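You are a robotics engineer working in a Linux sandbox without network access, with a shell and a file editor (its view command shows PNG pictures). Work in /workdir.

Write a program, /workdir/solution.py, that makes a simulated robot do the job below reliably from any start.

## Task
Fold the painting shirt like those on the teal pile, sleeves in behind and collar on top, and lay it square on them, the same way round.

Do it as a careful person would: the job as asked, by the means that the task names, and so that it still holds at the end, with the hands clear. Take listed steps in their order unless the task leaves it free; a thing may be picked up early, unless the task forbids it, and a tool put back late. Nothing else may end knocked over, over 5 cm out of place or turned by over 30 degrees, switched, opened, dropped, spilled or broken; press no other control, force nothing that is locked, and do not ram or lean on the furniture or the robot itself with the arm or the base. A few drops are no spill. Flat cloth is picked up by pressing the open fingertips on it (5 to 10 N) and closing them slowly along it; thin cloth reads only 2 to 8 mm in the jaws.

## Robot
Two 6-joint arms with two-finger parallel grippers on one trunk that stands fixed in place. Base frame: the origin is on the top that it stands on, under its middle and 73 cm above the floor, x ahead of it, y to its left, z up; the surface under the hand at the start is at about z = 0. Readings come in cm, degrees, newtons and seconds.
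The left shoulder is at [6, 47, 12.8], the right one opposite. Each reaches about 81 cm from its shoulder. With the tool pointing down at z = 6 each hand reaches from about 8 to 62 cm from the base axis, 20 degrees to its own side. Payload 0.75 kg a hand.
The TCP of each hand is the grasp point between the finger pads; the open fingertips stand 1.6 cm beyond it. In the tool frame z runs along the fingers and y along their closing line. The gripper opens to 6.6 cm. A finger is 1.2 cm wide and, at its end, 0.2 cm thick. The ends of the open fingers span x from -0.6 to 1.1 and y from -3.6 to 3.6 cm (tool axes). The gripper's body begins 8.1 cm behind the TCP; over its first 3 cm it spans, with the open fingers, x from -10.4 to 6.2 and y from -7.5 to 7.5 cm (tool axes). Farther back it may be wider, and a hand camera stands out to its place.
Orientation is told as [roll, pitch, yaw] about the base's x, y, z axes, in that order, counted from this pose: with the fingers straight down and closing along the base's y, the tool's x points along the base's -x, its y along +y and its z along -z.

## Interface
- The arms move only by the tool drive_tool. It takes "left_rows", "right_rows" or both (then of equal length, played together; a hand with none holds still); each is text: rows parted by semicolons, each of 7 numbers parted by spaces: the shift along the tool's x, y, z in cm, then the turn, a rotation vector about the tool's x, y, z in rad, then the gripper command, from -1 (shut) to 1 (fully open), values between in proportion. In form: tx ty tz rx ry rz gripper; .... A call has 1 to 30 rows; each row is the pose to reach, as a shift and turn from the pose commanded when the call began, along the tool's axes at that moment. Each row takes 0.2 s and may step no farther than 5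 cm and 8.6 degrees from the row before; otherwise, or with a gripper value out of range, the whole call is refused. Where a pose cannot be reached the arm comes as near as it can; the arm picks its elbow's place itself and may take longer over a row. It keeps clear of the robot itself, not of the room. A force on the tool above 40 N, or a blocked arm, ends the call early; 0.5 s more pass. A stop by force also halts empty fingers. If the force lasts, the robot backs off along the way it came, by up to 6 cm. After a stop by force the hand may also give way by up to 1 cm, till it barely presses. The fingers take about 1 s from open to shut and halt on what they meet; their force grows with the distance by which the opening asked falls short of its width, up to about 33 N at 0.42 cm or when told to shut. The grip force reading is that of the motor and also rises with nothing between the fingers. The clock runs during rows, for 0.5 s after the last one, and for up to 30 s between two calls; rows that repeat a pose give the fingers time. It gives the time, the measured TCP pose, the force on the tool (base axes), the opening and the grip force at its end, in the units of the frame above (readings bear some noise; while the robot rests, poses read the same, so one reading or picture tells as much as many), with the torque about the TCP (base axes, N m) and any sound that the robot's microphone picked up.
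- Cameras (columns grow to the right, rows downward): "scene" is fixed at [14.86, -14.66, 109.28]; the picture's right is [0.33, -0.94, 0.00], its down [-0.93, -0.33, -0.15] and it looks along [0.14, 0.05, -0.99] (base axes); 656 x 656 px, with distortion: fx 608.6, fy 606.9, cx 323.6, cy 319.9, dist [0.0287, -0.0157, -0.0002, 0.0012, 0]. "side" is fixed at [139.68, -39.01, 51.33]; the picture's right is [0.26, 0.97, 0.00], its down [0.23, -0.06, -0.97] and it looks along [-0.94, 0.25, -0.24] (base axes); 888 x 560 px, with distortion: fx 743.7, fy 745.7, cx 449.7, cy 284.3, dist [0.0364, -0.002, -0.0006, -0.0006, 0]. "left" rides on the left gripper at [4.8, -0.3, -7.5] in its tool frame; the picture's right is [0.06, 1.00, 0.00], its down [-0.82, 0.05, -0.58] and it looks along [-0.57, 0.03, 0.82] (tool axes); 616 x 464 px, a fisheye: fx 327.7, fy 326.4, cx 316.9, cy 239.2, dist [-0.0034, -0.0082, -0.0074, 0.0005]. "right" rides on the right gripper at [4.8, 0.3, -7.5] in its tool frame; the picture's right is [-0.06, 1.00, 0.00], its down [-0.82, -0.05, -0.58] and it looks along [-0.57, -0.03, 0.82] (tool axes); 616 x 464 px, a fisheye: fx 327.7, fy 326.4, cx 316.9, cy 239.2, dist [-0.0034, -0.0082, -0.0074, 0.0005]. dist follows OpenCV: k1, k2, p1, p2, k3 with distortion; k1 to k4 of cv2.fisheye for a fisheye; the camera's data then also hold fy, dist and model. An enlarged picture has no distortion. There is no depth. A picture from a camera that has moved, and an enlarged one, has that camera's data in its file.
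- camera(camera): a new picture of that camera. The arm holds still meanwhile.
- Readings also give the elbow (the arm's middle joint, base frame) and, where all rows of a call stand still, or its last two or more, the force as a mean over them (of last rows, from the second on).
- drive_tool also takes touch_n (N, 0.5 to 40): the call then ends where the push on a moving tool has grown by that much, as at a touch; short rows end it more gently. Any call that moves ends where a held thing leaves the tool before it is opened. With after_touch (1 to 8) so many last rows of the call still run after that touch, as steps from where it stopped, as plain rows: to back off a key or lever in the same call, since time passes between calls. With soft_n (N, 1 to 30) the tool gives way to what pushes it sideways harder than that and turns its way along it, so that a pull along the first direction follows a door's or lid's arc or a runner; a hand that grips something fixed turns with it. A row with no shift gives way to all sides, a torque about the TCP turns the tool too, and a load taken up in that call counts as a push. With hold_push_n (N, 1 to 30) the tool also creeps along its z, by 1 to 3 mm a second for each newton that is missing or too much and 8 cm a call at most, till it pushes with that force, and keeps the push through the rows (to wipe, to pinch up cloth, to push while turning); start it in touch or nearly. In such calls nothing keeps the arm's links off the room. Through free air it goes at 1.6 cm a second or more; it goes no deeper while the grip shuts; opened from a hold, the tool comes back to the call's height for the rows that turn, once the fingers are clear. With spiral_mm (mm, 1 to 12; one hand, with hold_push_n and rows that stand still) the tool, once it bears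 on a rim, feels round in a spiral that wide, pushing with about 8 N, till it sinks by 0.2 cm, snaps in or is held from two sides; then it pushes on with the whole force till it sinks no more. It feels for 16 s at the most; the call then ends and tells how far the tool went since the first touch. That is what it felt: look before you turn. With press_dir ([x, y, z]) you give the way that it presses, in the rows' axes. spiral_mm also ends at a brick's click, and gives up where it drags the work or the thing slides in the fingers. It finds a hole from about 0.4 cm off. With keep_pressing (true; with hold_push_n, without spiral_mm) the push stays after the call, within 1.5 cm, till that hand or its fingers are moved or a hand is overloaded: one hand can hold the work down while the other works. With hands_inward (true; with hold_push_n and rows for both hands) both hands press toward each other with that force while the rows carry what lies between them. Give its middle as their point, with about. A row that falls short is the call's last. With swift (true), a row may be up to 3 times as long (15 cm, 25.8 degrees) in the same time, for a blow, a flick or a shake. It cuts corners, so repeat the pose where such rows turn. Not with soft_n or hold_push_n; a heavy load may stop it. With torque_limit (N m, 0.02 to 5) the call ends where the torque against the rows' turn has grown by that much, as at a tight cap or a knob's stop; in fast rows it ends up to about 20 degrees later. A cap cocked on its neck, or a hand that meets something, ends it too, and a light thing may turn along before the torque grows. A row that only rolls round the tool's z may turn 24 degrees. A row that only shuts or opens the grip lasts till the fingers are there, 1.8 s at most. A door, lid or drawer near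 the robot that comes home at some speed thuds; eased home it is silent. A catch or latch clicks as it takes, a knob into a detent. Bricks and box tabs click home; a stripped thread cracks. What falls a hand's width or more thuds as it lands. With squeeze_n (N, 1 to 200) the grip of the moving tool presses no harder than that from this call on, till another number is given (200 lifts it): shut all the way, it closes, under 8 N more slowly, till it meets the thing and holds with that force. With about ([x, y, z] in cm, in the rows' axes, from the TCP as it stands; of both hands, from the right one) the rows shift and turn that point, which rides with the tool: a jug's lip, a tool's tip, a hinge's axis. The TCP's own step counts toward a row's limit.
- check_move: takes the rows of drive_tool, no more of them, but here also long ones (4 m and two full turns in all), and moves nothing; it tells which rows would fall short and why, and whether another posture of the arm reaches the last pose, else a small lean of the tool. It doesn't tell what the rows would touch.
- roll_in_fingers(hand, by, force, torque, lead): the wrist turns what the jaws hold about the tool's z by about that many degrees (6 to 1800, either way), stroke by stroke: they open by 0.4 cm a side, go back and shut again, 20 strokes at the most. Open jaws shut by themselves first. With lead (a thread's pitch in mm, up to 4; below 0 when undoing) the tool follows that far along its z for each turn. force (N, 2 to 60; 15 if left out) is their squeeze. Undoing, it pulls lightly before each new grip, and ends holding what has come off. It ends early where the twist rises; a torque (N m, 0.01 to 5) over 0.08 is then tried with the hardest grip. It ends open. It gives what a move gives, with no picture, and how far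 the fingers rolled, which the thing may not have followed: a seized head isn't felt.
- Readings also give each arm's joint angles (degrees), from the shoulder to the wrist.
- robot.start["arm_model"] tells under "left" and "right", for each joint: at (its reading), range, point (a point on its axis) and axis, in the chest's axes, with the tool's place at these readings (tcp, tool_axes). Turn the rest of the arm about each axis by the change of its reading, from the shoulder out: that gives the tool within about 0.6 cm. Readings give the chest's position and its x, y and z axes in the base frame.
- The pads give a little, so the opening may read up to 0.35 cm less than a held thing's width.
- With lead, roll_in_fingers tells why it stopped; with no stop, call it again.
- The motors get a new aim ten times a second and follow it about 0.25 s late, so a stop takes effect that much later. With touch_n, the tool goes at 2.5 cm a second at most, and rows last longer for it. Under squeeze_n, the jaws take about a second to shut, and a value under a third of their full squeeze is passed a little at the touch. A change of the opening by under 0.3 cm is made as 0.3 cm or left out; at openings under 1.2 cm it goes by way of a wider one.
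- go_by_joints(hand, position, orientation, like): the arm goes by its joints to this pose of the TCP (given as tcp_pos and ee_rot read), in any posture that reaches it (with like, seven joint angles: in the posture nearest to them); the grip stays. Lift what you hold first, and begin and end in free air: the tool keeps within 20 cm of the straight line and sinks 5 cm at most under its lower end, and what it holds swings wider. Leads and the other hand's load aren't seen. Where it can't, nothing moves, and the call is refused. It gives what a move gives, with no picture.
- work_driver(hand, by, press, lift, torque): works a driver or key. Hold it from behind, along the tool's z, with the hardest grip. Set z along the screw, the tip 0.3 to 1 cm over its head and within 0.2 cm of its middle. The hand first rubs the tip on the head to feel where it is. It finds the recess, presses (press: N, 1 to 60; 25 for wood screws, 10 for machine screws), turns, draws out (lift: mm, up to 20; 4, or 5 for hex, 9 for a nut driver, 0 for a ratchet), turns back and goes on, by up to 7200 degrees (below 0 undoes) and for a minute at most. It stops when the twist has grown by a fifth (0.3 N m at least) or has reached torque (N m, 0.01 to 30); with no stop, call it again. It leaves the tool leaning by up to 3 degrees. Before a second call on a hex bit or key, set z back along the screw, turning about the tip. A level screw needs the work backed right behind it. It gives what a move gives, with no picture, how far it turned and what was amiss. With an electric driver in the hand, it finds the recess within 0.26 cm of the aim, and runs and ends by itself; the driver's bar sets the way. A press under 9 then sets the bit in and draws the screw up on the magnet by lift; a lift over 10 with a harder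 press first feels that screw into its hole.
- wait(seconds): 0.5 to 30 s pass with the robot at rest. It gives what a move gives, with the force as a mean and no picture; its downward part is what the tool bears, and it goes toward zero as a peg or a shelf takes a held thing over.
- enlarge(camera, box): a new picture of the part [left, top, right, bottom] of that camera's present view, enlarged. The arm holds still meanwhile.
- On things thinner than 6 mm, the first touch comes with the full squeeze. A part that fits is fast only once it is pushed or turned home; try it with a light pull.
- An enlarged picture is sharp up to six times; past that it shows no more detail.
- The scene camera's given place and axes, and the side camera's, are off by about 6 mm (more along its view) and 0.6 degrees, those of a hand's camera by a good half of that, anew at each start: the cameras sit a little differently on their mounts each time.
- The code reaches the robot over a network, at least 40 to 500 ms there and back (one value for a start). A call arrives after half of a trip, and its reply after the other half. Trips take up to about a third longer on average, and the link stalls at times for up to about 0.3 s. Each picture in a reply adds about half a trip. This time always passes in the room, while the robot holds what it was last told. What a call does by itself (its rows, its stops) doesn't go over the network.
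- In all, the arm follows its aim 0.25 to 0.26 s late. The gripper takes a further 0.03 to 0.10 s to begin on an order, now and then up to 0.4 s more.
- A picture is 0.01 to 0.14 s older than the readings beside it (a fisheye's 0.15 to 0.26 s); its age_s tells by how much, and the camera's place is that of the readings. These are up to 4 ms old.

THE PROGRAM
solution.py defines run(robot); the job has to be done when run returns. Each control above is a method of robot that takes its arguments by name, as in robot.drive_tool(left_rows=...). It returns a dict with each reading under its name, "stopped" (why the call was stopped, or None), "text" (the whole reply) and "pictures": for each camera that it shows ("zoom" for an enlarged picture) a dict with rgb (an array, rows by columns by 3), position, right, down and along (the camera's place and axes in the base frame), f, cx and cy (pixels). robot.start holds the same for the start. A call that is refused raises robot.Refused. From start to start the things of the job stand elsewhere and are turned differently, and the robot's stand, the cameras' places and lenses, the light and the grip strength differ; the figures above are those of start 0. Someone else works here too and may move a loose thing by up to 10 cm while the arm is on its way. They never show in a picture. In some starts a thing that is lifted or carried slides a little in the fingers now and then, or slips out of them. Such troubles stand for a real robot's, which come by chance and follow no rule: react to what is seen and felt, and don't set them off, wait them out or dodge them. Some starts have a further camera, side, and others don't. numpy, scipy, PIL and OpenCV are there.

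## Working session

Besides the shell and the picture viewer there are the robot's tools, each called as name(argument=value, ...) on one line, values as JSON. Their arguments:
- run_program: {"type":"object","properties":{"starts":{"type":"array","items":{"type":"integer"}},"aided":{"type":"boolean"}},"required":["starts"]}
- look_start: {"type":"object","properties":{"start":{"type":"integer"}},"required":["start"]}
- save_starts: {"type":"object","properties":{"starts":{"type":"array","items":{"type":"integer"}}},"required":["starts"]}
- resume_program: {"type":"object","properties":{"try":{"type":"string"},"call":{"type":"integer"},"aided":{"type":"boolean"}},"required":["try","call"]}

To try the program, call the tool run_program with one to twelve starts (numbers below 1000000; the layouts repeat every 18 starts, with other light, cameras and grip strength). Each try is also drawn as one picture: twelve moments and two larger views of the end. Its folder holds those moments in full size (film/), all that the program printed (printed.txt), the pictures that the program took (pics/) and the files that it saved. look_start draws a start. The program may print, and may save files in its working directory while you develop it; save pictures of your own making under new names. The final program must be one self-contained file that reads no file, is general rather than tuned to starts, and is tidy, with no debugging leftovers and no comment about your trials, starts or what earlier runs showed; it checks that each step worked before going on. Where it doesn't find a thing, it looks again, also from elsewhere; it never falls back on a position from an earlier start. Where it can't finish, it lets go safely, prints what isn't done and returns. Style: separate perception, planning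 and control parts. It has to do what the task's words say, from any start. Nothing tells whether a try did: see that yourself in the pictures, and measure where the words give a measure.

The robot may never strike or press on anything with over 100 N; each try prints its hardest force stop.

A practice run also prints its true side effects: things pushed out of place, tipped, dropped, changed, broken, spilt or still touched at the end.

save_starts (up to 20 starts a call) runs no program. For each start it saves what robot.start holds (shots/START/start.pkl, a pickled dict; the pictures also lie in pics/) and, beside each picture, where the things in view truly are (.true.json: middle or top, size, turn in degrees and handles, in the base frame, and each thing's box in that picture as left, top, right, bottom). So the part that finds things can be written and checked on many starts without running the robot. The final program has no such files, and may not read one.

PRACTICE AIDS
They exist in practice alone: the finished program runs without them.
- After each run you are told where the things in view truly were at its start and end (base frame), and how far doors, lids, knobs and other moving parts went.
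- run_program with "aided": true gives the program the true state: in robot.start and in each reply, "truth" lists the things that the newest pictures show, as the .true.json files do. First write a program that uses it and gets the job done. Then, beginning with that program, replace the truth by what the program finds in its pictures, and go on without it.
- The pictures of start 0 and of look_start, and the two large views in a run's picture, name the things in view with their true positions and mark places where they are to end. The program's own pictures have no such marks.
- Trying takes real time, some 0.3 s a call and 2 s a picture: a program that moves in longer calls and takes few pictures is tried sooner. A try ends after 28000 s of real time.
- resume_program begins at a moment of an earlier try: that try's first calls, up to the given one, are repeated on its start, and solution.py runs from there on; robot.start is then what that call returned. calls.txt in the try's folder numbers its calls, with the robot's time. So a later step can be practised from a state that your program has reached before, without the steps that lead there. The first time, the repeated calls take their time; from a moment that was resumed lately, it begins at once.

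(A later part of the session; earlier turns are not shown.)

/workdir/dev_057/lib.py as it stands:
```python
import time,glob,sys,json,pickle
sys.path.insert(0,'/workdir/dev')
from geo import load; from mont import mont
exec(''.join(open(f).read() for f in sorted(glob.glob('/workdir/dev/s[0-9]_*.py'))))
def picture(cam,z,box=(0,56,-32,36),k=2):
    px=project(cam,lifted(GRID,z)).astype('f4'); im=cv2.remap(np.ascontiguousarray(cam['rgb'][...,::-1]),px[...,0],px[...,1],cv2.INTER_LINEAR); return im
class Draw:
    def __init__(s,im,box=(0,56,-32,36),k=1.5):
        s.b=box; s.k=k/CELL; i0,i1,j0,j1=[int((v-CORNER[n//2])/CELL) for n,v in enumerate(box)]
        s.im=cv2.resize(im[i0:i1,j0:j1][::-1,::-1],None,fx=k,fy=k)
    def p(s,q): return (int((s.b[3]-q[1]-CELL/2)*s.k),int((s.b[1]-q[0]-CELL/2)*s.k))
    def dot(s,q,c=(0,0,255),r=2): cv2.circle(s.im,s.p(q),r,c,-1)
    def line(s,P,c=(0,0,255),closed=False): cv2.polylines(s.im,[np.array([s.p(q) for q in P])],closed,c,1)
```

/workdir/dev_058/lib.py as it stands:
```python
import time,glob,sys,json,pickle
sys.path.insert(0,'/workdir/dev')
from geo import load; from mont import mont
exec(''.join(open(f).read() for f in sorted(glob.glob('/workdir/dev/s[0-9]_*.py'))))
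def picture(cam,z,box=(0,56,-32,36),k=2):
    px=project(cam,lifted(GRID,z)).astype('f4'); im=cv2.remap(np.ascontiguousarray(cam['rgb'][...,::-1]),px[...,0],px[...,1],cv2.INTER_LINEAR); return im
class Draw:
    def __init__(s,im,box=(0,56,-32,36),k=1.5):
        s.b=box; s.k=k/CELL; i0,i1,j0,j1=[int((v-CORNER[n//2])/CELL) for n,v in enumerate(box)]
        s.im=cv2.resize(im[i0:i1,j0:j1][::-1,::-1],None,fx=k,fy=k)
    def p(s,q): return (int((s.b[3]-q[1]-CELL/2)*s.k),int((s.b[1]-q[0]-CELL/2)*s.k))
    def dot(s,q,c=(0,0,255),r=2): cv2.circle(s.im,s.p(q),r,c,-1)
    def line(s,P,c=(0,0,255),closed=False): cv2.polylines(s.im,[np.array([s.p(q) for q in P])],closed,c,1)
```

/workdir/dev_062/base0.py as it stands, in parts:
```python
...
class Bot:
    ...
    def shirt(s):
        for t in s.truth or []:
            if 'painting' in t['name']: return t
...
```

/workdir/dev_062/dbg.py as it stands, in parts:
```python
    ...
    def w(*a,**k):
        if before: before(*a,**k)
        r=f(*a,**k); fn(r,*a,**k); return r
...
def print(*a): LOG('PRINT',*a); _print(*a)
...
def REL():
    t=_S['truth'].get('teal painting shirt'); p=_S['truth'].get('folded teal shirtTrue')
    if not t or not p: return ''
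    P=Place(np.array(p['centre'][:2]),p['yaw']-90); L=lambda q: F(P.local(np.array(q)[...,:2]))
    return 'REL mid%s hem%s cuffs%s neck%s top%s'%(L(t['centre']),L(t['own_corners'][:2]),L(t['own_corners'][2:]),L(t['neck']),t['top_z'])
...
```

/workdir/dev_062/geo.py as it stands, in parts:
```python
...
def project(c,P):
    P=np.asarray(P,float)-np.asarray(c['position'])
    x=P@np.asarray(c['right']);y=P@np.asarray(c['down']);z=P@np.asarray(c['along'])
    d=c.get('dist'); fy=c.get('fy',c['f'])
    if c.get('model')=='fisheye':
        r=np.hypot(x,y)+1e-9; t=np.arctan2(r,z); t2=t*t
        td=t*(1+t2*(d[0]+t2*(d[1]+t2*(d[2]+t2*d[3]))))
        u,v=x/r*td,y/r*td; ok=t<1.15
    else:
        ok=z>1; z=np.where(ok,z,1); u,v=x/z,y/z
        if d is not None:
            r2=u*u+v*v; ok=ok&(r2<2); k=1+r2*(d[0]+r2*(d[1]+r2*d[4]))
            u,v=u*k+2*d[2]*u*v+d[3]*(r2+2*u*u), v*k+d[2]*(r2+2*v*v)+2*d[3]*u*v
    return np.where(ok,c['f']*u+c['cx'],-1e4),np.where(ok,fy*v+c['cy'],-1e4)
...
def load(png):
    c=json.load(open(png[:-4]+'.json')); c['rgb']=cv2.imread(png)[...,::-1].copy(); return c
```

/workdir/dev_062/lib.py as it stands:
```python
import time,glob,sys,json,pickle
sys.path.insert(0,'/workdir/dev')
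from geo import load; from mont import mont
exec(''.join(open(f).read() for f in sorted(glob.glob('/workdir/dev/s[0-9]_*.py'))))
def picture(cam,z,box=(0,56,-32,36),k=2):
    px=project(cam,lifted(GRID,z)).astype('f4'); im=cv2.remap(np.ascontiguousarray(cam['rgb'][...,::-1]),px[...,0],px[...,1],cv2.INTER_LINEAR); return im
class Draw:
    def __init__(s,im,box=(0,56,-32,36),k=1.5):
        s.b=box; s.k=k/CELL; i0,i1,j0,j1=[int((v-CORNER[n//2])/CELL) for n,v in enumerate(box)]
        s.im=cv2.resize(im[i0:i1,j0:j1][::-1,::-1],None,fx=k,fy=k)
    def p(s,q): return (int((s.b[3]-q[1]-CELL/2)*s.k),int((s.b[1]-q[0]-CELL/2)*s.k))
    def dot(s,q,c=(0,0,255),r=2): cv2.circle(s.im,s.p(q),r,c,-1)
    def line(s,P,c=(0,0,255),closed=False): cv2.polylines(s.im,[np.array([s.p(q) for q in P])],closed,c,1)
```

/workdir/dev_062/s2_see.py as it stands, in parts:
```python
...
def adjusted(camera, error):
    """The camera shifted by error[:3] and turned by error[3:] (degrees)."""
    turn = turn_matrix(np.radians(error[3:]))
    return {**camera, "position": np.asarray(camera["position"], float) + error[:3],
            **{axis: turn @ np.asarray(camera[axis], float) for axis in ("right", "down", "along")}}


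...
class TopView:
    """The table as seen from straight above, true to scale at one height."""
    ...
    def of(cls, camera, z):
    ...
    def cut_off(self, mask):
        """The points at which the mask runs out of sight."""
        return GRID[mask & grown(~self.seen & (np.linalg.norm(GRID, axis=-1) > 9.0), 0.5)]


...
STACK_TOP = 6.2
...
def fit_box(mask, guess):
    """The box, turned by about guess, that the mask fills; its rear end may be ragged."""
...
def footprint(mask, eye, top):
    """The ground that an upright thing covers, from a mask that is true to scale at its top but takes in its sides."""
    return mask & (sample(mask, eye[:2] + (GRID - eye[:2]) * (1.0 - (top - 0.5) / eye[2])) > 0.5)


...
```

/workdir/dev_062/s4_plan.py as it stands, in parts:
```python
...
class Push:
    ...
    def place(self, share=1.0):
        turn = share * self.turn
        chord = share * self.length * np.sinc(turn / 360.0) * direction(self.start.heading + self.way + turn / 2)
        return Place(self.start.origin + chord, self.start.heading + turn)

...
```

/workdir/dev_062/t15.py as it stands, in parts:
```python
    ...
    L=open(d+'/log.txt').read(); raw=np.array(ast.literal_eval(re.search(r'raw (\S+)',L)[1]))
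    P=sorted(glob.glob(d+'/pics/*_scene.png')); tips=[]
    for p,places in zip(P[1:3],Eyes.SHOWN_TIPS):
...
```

View /workdir/dev/m1.png

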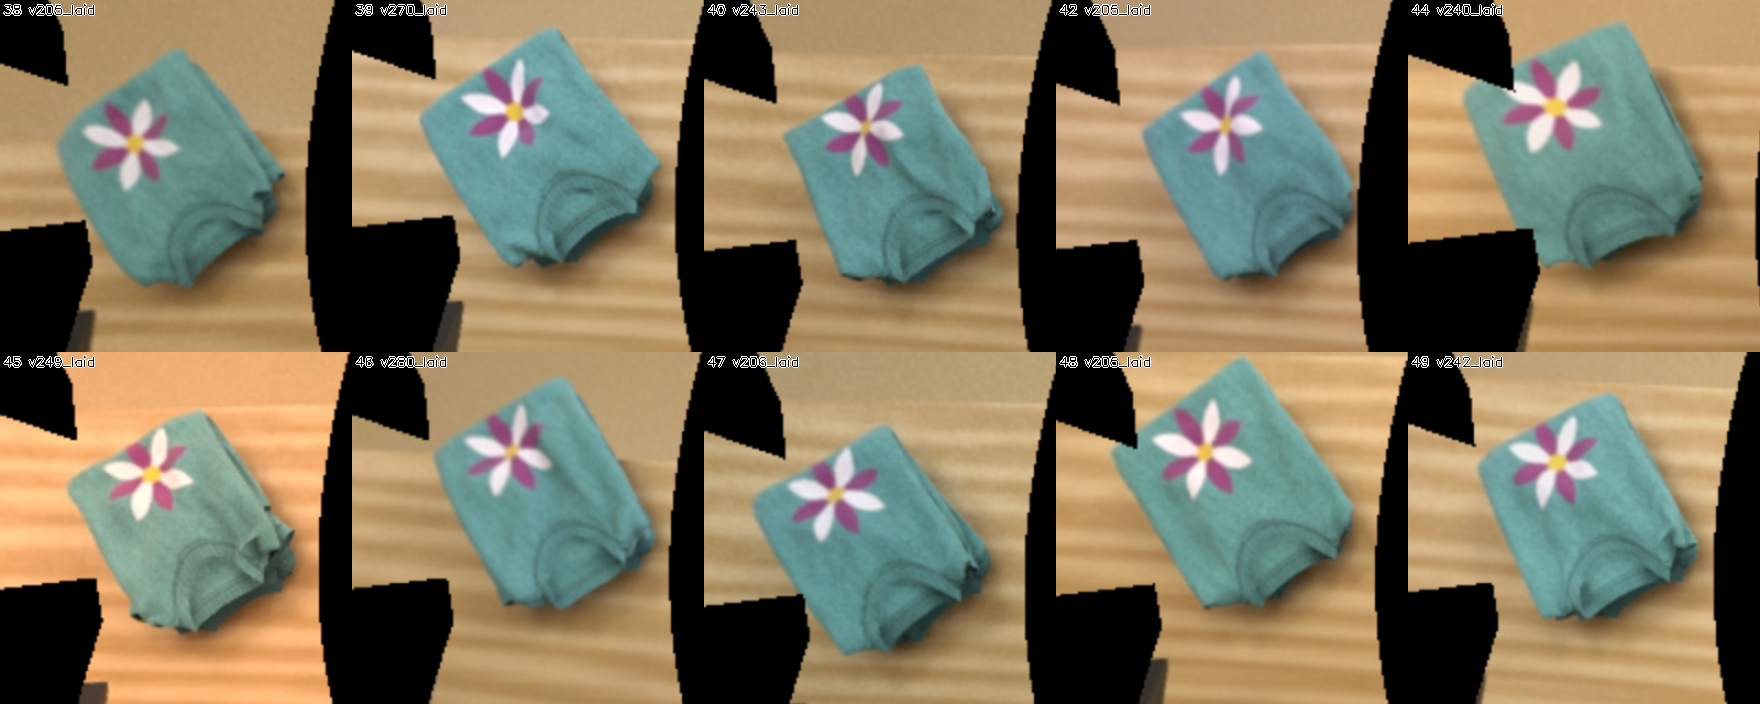

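```bash
cd /workdir; cat > dev/t23.py <<'E'
import sys,glob,re,numpy as np,json
for run in sys.argv[1:]:
  for d in sorted(glob.glob(f'/workdir/runs/{run}_start*')):
    L=open(d+'/log.txt').read().splitlines(); out=[]; last=None; plan=None; rel={}
    for l in L:
        m=re.match(r'(laid|FINAL) REL mid(\[.*?\]).*neck(\[.*?\])',l)
        if m: rel[m[1]]=(json.loads(m[2]),json.loads(m[3]))
        if l.startswith('== return'): out.append('||')
        if l.startswith('== lay_on'): plan=None
        m=re.match(r'(stack|box) (\[.*?\]) .*\[\'(\[.*?\])\', \'(\[.*?\])\'\]',l)
        if m and (m[1]=='stack' or '||' in out):
            p=np.array(json.loads(m[2])); t=np.array(json.loads(m[4]))
            if plan:
                name,way,length,turn,goal=plan; u=np.array([np.cos(np.radians(goal[2]+way)),np.sin(np.radians(goal[2]+way))]); e=p-goal
                out.append('%s w%d l%d t%d: %.1f %.1f r%.0f'%(name,way,length,turn,e[:2]@u,e[:2]@[-u[1],u[0]],e[2]) if length<32 else '%s long'%name); plan=None
        m=re.match(r'pushes (\w+) w(-?\d+) s-?\d+ l(\d+) t(-?\d+) c\S+ ->(\[.*?\])',l)
        if m: plan=(m[1],int(m[2]),int(m[3]),int(m[4]),np.array(json.loads(m[5])))
    print(d[-11:].replace('_start',' '),' | '.join(out), *(['  SHIFT mid %.1f neck %.1f'%(rel['FINAL'][0][1]-rel['laid'][0][1],rel['FINAL'][1][1]-rel['laid'][1][1])] if len(rel)==2 else []))
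E
python3 dev/t23.py 058 062 | cut -c1-330
```

```text
058 12 l20 w-90 l26 t46: -1.1 1.5 r10 | l20 w-90 l10 t-25: -1.3 0.2 r8 | l20 w-90 l10 t9: -1.3 0.2 r8 | || | r28 w90 l20 t-12: -1.7 -0.7 r-8 | l20 w90 l24 t-26: -0.6 0.0 r-1   SHIFT mid 0.2 neck 0.0
058 13 l20 long | l20 w-90 l23 t6: -1.3 2.7 r15 | r20 w90 l9 t-27: -1.7 -0.6 r-4 | l20 w-90 l9 t16: -1.3 1.0 r2 | || | r35 w90 l24 t-14: -1.7 -3.1 r-12 | l20 w90 l8 t22: 0.4 -0.5 r-1 | l20 w90 l8 t-28: 0.5 -0.4 r0   SHIFT mid 1.2 neck 1.3
058 14 l20 w-90 l14 t-24: -1.0 -0.8 r-1 | l20 w-90 l24 t38: -0.7 0.6 r2 | || | r20 w90 l15 t-36: -0.8 -1.6 r-11 | l20 w90 l22 t39: -4.6 -2.3 r-12 | l20 w-90 l6 t22: -0.9 -0.6 r1 | l20 w90 l10 t-11: -1.8 -1.1 r-4 | l20 w-90 l4 t11: -1.1 0.1 r-2 | l20 w90 l3 t5: -2.4 -0.4 r-1 | l20 w-90 l3 t11: -0.6 -0.2 r-3 | l20 w90 l8 t-17: -2.
058 15 l20 long | l20 w-90 l21 t19: -1.6 1.4 r6 | || | r20 w90 l14 t-32: -1.1 -1.3 r-9 | l15 w90 l20 t-12: -2.1 -2.1 r-12 | l20 w-90 l15 t18: -0.5 0.9 r6 | l15 w90 l10 t25: -1.9 -0.8 r-4 | l20 w90 l10 t-35: -1.9 -1.3 r-7 | l20 w-180 l3 t0: -0.4 0.0 r3   SHIFT mid -0.1 neck 0.4
058 16 l20 long | l20 w-90 l15 t-45: -0.9 0.8 r12 | l20 w-90 l14 t24: -1.7 1.5 r10 | || | r20 w90 l18 t-22: -1.3 -0.9 r-4 | l15 w90 l23 t5: -1.1 -0.2 r-0
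058 17 l20 long | l20 w-90 l15 t-36: -0.7 1.4 r11 | l20 w-90 l4 t-8: -0.5 0.1 r8 | l20 w-90 l8 t9: -1.2 0.2 r7 | || | r20 w90 l21 t-13: -1.2 -0.5 r-4 | r35 w90 l4 t5: -1.1 -0.2 r-5 | l20 w90 l24 t7: -0.9 0.7 r3   SHIFT mid 0.2 neck 0.0
058 18 l20 w-90 l18 t-22: -0.3 0.2 r1 | l20 w-90 l27 t28: -0.5 0.5 r2 | || | r20 w90 l20 t-35: -1.2 -2.4 r-11 | l20 w90 l27 t41: -2.0 -5.5 r-20 | l15 w-180 l7 t13: 1.2 -0.8 r-5   SHIFT mid 2.6 neck 2.1
058 19 l20 long | l20 w-90 l21 t18: -0.3 1.3 r8 | || | r20 w90 l14 t-32: -0.1 -1.0 r-5 | l20 w90 l30 t-6: -2.1 -4.6 r-20 | l20 w-180 l6 t6: -0.3 -0.4 r-7   SHIFT mid 3.4 neck 2.9
058 20 l20 long | l20 w-90 l23 t6: -1.6 0.8 r9 | || | r20 w90 l6 t-25: -1.6 -0.1 r1 | r35 w90 l14 t0: -1.3 -0.4 r0 | l15 w90 l24 t-35: 0.8 1.2 r4   SHIFT mid 0.4 neck 0.9
058 21 l20 long | l15 w-180 l9 t-5: -0.8 1.1 r11 | l20 w-90 l17 t2: -0.9 1.0 r13 | || | r20 w90 l16 t-59: -1.5 -0.4 r3 | l20 w90 l17 t6: -3.1 0.4 r0 | l20 w90 l4 t-7: -0.5 0.2 r3   SHIFT mid 0.7 neck 1.2
058 22 l20 long | l20 w-90 l12 t-29: -1.1 -0.9 r7 | l20 w-90 l11 t28: -1.9 1.5 r12 | r20 w90 l8 t-22: -0.4 -0.7 r-2 | l20 w-90 l11 t9: -1.9 0.8 r3 | || | r20 w90 l16 t-10: 0.3 -0.8 r-6 | l15 w90 l20 t-16: -1.6 -4.0 r-20 | l20 w-180 l5 t13: 0.9 0.2 r-6   SHIFT mid 2.0 neck 1.7
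058 23 l20 long | l20 w-90 l23 t15: -0.6 -0.5 r3 | || | r20 w90 l18 t-11: -1.6 -0.5 r-1 | r20 w90 l3 t-2: -1.5 -0.1 r1 | l15 w90 l17 t-29: -1.4 -2.1 r-15 | l20 w-90 l6 t11: -1.2 0.5 r2 | l20 w90 l6 t9: -0.7 -0.4 r-4   SHIFT mid 1.6 neck 1.2
062 38 l15 w-90 l15 t27: -1.3 1.4 r9 | l15 w-90 l14 t-16: -1.3 0.1 r7 | l15 w-90 l16 t7: -1.7 0.7 r5 | || | r35 w90 l21 t-13: -1.4 -0.4 r-2 | l15 w90 l21 t-20: -0.1 0.8 r4   SHIFT mid 0.3 neck 0.4
062 39 l15 w-90 l14 t-16: -0.9 0.5 r9 | l15 w-90 l19 t44: -0.5 2.2 r9 | r15 w90 l9 t-27: -1.8 -2.0 r-4 | l15 w-90 l4 t-14: -0.2 0.1 r2 | l15 w-90 l6 t29: -0.7 1.0 r6 | || | r20 w90 l21 t-50: -0.8 -2.0 r-4 | l15 w90 l14 t21: -0.9 0.0 r3   SHIFT mid 0.3 neck 0.4
062 40 l15 long | l15 w-90 l20 t19: 0.0 -0.4 r0 | || | r15 w90 l15 t-18: -1.0 -1.6 r-4 | r35 w90 l3 t5: -1.3 0.2 r-5 | l15 w90 l18 t-3: -1.9 -0.7 r-7 | l15 w-90 l6 t11: -0.6 -0.1 r-1 | l15 w90 l7 t-3: -1.9 -0.7 r-6 | l15 w-90 l6 t11: -0.5 -0.1 r-1 | l15 w90 l7 t-4: -2.0 -0.7 r-4 | l15 w-90 l6 t11: -0.5 0.1 r-1 | l15 w90 l8 t-6: 
062 41 
062 42 l15 w-90 l27 t-32: -0.9 -1.0 r0 | l15 w-90 l23 t52: -1.4 0.9 r0 | || | r25 w90 l20 t-58: -0.9 -1.3 r-2 | l15 w90 l30 t38: -0.6 -2.4 r-3   SHIFT mid 0.6 neck 0.7
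062 43 
062 44 l15 w-90 l20 t-12: 0.0 -1.7 r-2 | l15 w-90 l18 t40: 0.2 -2.6 r-3 | r25 w90 l20 t0: -3.4 -0.6 r-4 | l15 w-90 l8 t13: 0.4 -0.3 r-3 | l15 w-90 l11 t-12: 0.2 -0.7 r-2 | || | r35 w90 l27 t-32: -2.2 -1.7 r-4 | l15 w90 l15 t20: -1.4 -1.5 r-9 | l15 w-180 l3 t2: -0.5 -0.3 r-3   SHIFT mid 0.4 neck 0.1
062 45 l15 long | l15 w-90 l20 t22: -0.5 1.0 r0 | || | r35 w90 l26 t-31: -1.6 -0.5 r-4 | l15 w90 l24 t-11: -1.1 -1.0 r-5   SHIFT mid 0.0 neck 0.0
062 46 l15 long | l15 w-90 l8 t-22: 0.1 -0.2 r7 | l15 w-90 l10 t20: -0.8 0.2 r6 | || | r25 w90 l22 t-27: -1.4 -1.0 r-2 | l15 w90 l21 t8: -0.8 0.2 r0   SHIFT mid 0.4 neck 0.5
062 47 l15 w-90 l8 t-32: -0.1 0.1 r3 | l15 w-90 l29 t42: -0.1 -0.4 r6 | || | r20 w90 l21 t-50: -1.1 -3.2 r-6 | l15 w90 l18 t47: -1.4 0.2 r-6   SHIFT mid 0.7 neck 0.7
062 48 l15 long | l15 w-90 l22 t19: -0.3 0.9 r6 | || | r15 w90 l16 t-20: -1.7 -1.3 r-8 | l15 w90 l25 t-24: -1.6 -1.3 r-1 | l15 w-180 l2 t-6: 0.1 0.3 r4   SHIFT mid 0.5 neck 0.3
062 49 l15 long | l15 w-90 l20 t12: -0.8 0.6 r4 | || | r25 w90 l15 t-9: -1.6 0.2 r-5 | r35 w90 l6 t0: -1.5 0.1 r-5 | l15 w90 l19 t-17: -0.6 -0.7 r-4   SHIFT mid 0.1 neck 0.2
```

```bash
cd /workdir/dev; cat geo.py | head -20; ls ../runs/062_start49/pics | tail -8; cat > t24.py <<'E'
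from lib import *
import re
R={}
for d in sorted(glob.glob('/workdir/runs/062_start*')+glob.glob('/workdir/runs/058_start*')):
    L=open(d+'/log.txt').read()
    if 'FINAL' not in L: continue
    err=np.array(json.loads(re.search(r'calib 1 (\[.*\])',L)[1]))
    m=re.search(r"\nstack (\[.*?\]) true \['(.*?)', '(.*?)'\]",L); hm,ht=np.array(json.loads(m[1])),np.array(json.loads(m[3]))
    m=re.findall(r"\nbox (\[.*?\]) .*\['(.*?)', '(.*?)'\]",L)[-1]; ft=np.array(json.loads(m[2]))
    cam=adjusted(load(sorted(glob.glob(d+'/pics/*_scene.png'))[-1]),err); v=TopView.of(cam,STACK_TOP); mask=v.shirt(None)
    if len(v.cut_off(mask))>12: continue
    s=''
    for top in (6.2,4.5,3,0.5):
        b=fit_box(footprint(mask,cam['position'],top),ft[2]); e=np.r_[b.place.origin-hm[:2]-(ft[:2]-ht[:2]),b.place.heading-ft[2],2*b.half]; s+=' | '+str(e.round(1)); R.setdefault(top,[]).append(e)
    print(d[-11:],cam['position'].round(),s)
for k,v in R.items(): print(k,np.mean(v,0).round(2),np.std(v,0).round(2))
E
python3 t24.py
```

```text
import numpy as np, cv2, pickle, json
def project(c,P):
    P=np.asarray(P,float)-np.asarray(c['position'])
    x=P@np.asarray(c['right']);y=P@np.asarray(c['down']);z=P@np.asarray(c['along'])
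    d=c.get('dist'); fy=c.get('fy',c['f'])
    if c.get('model')=='fisheye':
        r=np.hypot(x,y)+1e-9; t=np.arctan2(r,z); t2=t*t
        td=t*(1+t2*(d[0]+t2*(d[1]+t2*(d[2]+t2*d[3]))))
        u,v=x/r*td,y/r*td; ok=t<1.15
    else:
        ok=z>1; z=np.where(ok,z,1); u,v=x/z,y/z
        if d is not None:
            r2=u*u+v*v; ok=ok&(r2<2); k=1+r2*(d[0]+r2*(d[1]+r2*d[4]))
            u,v=u*k+2*d[2]*u*v+d[3]*(r2+2*u*u), v*k+d[2]*(r2+2*v*v)+2*d[3]*u*v
    return np.where(ok,c['f']*u+c['cx'],-1e4),np.where(ok,fy*v+c['cy'],-1e4)
def ortho(c,x0=-20,x1=80,y0=-80,y1=80,s=4,z=0):
    xs=x1-(np.arange(int((x1-x0)*s))+.5)/s; ys=y1-(np.arange(int((y1-y0)*s))+.5)/s
    X,Y=np.meshgrid(xs,ys,indexing='ij')
    u,v=project(c,np.stack([X,Y,np.full_like(X,z)],-1))
    return cv2.remap(np.ascontiguousarray(c['rgb'][...,::-1]),u.astype('f4'),v.astype('f4'),cv2.INTER_LINEAR)
276_scene.json
276_scene.png
286_scene.json
286_scene.png
296_scene.json
296_scene.png
306_scene.json
306_scene.png
058_start12 [ -3.   6. 105.]  | [-0.4  1.1 -1.  21.4 18.8] | [-0.6  0.8 -1.  21.7 19.4] | [-0.7  0.6 -1.  21.9 19.9] | [-1.1  0.3 -1.  22.3 20.7]
058_start13 [ -5.   3. 110.]  | [-0.5  0.5  3.  21.2 19.6] | [-0.6  0.2  3.  21.5 20.1] | [-0.9 -0.   4.  21.9 20.7] | [-1.2 -0.3  4.  22.4 21.2]
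058_start14 [ -7.  11. 145.]  | [-0.3 -0.  -2.  20.8 21. ] | [-0.5 -0.2 -2.  21.3 21.2] | [-0.7 -0.3 -2.  21.6 21.4] | [-0.9 -0.5 -2.  22.2 21.6]
058_start15 [ 6. 21. 88.]  | [-0.3 -0.2  2.  21.5 18.8] | [-0.5 -0.4  3.  21.7 19.2] | [-0.6 -0.4  3.  21.8 19.4] | [-0.9 -0.6  2.  22.3 19.8]
058_start17 [ 15.  -1. 114.]  | [-0.6  0.7  2.  21.  18.3] | [-0.7  0.4  2.  21.3 18.7] | [-0.8  0.2  2.  21.6 19.1] | [-1.  -0.2  2.  22.  19.8]
058_start18 [ -7. -12. 109.]  | [-1.3  0.2  4.  20.7 22.4] | [-1.6 -0.1  4.  21.4 23. ] | [-1.8 -0.5  4.  21.8 23.6] | [-2.2 -1.   4.  22.7 24.5]
058_start19 [  6.   1. 111.]  | [-0.3  1.1  1.  22.2 22.3] | [-0.4  0.7  2.  22.1 22.9] | [-0.6  0.5  2.  22.2 23.5] | [-0.7  0.1  2.  22.2 24.3]
058_start20 [ -7.  11. 110.]  | [-0.6  0.5  5.  21.6 18.2] | [-0.8  0.2  6.  21.8 18.8] | [-1.   0.1  6.  22.2 19.1] | [-1.3 -0.2  6.  22.7 19.7]
058_start21 [ 12.  -3. 109.]  | [-0.7  0.4  3.  21.6 18.4] | [-0.8  0.1  3.  21.6 19. ] | [-0.9 -0.   2.  21.8 19.4] | [-1.1 -0.4  3.  22.  20.1]
058_start22 [-4. 24. 91.]  | [-0.8  0.2  2.  20.9 21.7] | [-0.9  0.1  1.  21.2 21.9] | [-1.2  0.   1.  21.6 22.2] | [-1.4 -0.   1.  22.  22.5]
058_start23 [ -9.  -8. 103.]  | [-0.4  1.3  0.  21.2 18.1] | [-0.6  1.   1.  21.5 18.7] | [-0.8  0.8 -1.  21.8 19.3] | [-1.2  0.4  0.  22.4 20.1]
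062_start38 [ 11.  21. 114.]  | [-0.7  0.5  3.  21.9 19.8] | [-0.8  0.5  3.  22.1 19.8] | [-0.9  0.3  3.  22.1 20.1] | [-1.   0.2  3.  22.4 20.3]
062_start39 [16.  8. 91.]  | [-0.4  0.9  0.  21.9 19.3] | [-0.6  0.7  1.  22.4 19.5] | [-0.7  0.6  0.  22.5 19.7] | [-0.9  0.4  0.  22.9 20.1]
062_start45 [ -5. -15. 142.]  | [ 0.2  1.1  2.  21.1 17.7] | [ 0.1  0.7  2.  21.1 18.5] | [-0.1  0.4  2.  21.2 19.2] | [-0.5 -0.1  2.  21.6 20.3]
062_start47 [ -5. -17. 142.]  | [-0.8  1.  -5.  21.1 20. ] | [-1.1  0.7 -5.  21.7 20.3] | [-1.2  0.5 -5.  22.1 20.5] | [-1.5  0.2 -5.  22.9 20.9]
062_start49 [  9.  -8. 111.]  | [-0.1  1.1  0.  21.5 18.3] | [-0.2  0.7  1.  21.5 19. ] | [-0.3  0.5  1.  21.5 19.5] | [-0.5  0.1  1.  21.8 20.3]
6.2 [-0.5   0.63  1.19 21.34 19.53] [0.33 0.44 2.4  0.41 1.49]
4.5 [-0.67  0.4   1.5  21.63 19.99] [0.36 0.4  2.47 0.34 1.43]
3 [-0.82  0.2   1.31 21.85 20.41] [0.37 0.38 2.59 0.31 1.46]
0.5 [-1.09 -0.1   1.38 22.3  21.  ] [0.39 0.37 2.55 0.37 1.47]
```

```bash
cd /workdir && wc -l dev/s[0-9]_*.py && cat dev/s1_head.py && cat dev/build.sh dev/exp.py dev/ed.py
```

```text
    78 dev/s1_head.py
   616 dev/s2_see.py
   384 dev/s3_control.py
   547 dev/s4_plan.py
   458 dev/s5_job.py
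  2083 total
"""Spread a crumpled shirt, fold it like those on the pile and lay it on them.

Lengths are in cm and angles in degrees, in the base frame, unless said otherwise.
"""
import re
from dataclasses import dataclass, replace

import cv2
import numpy as np
from scipy import ndimage, optimize
from scipy.spatial.transform import Rotation

HANDS = ("left", "right")
SIDE = {"left": 1.0, "right": -1.0}


class Setback(Exception):
    """A step did not work; the shirt has to be looked at again."""


class Missed(Setback):
    """The jaws shut on nothing."""


class Perched(Setback):
    """The fingertips have come down on something instead of beside it."""


def unit(vector):
    vector = np.asarray(vector, float)
    return vector / max(np.linalg.norm(vector), 1e-9)


def direction(angle):
    return np.array([np.cos(np.radians(angle)), np.sin(np.radians(angle))])


def bearing(vector):
    return np.degrees(np.arctan2(vector[1], vector[0]))


def wrapped(angle, period=360.0):
    return (angle + period / 2) % period - period / 2


def at_height(point, z):
    return np.array([point[0], point[1], z], float)


def turn_matrix(rotation_vector):
    return Rotation.from_rotvec(rotation_vector).as_matrix()


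@dataclass(frozen=True)
class Place:
    """Where a flat thing lies: a point on it, and the way from its collar toward its other end."""
    origin: np.ndarray
    heading: float

    @property
    def axes(self):
        return np.array([direction(self.heading), direction(self.heading + 90.0)])

    def point(self, ahead, left=0.0):
        return self.points([ahead, left])

    def points(self, local):
        return self.origin + np.asarray(local, float) @ self.axes

    def local(self, points):
        return (np.asarray(points, float) - self.origin) @ self.axes.T

    def moved_like(self, before, after):
        """This place after the rigid motion that takes before to after."""
        return Place(after.points(before.local(self.origin)), self.heading + after.heading - before.heading)

    def differs(self, other):
        return np.linalg.norm(self.origin - other.origin), abs(wrapped(self.heading - other.heading))
#!/bin/bash
# build.sh expfile : solution.py = parts + debug + experiment
cd /workdir; cat dev/s[0-9]_*.py dev/dbg.py $1 > solution.py; python3 -m py_compile solution.py && date
def experiment(robot):
    after(Bench,'check',lambda *a: None,lambda s,f,w: LOG('CHECK',w,FD(f)))
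    _run(robot)
def sub(f,old,new,end=None):
    s=open(f).read()
    if end: old=s[s.index(old):s.index(end,s.index(old))]
    assert s.count(old)==1,(f,old,s.count(old))
    open(f,'w').write(s.replace(old,new))
def tail(f,start,new):
    s=open(f).read(); open(f,'w').write(s[:s.index(start)]+new)
S1,S2,S3,S4,S5,DBG=['/workdir/dev/%s.py'%n for n in('s1_head','s2_see','s3_control','s4_plan','s5_job','dbg')]
```

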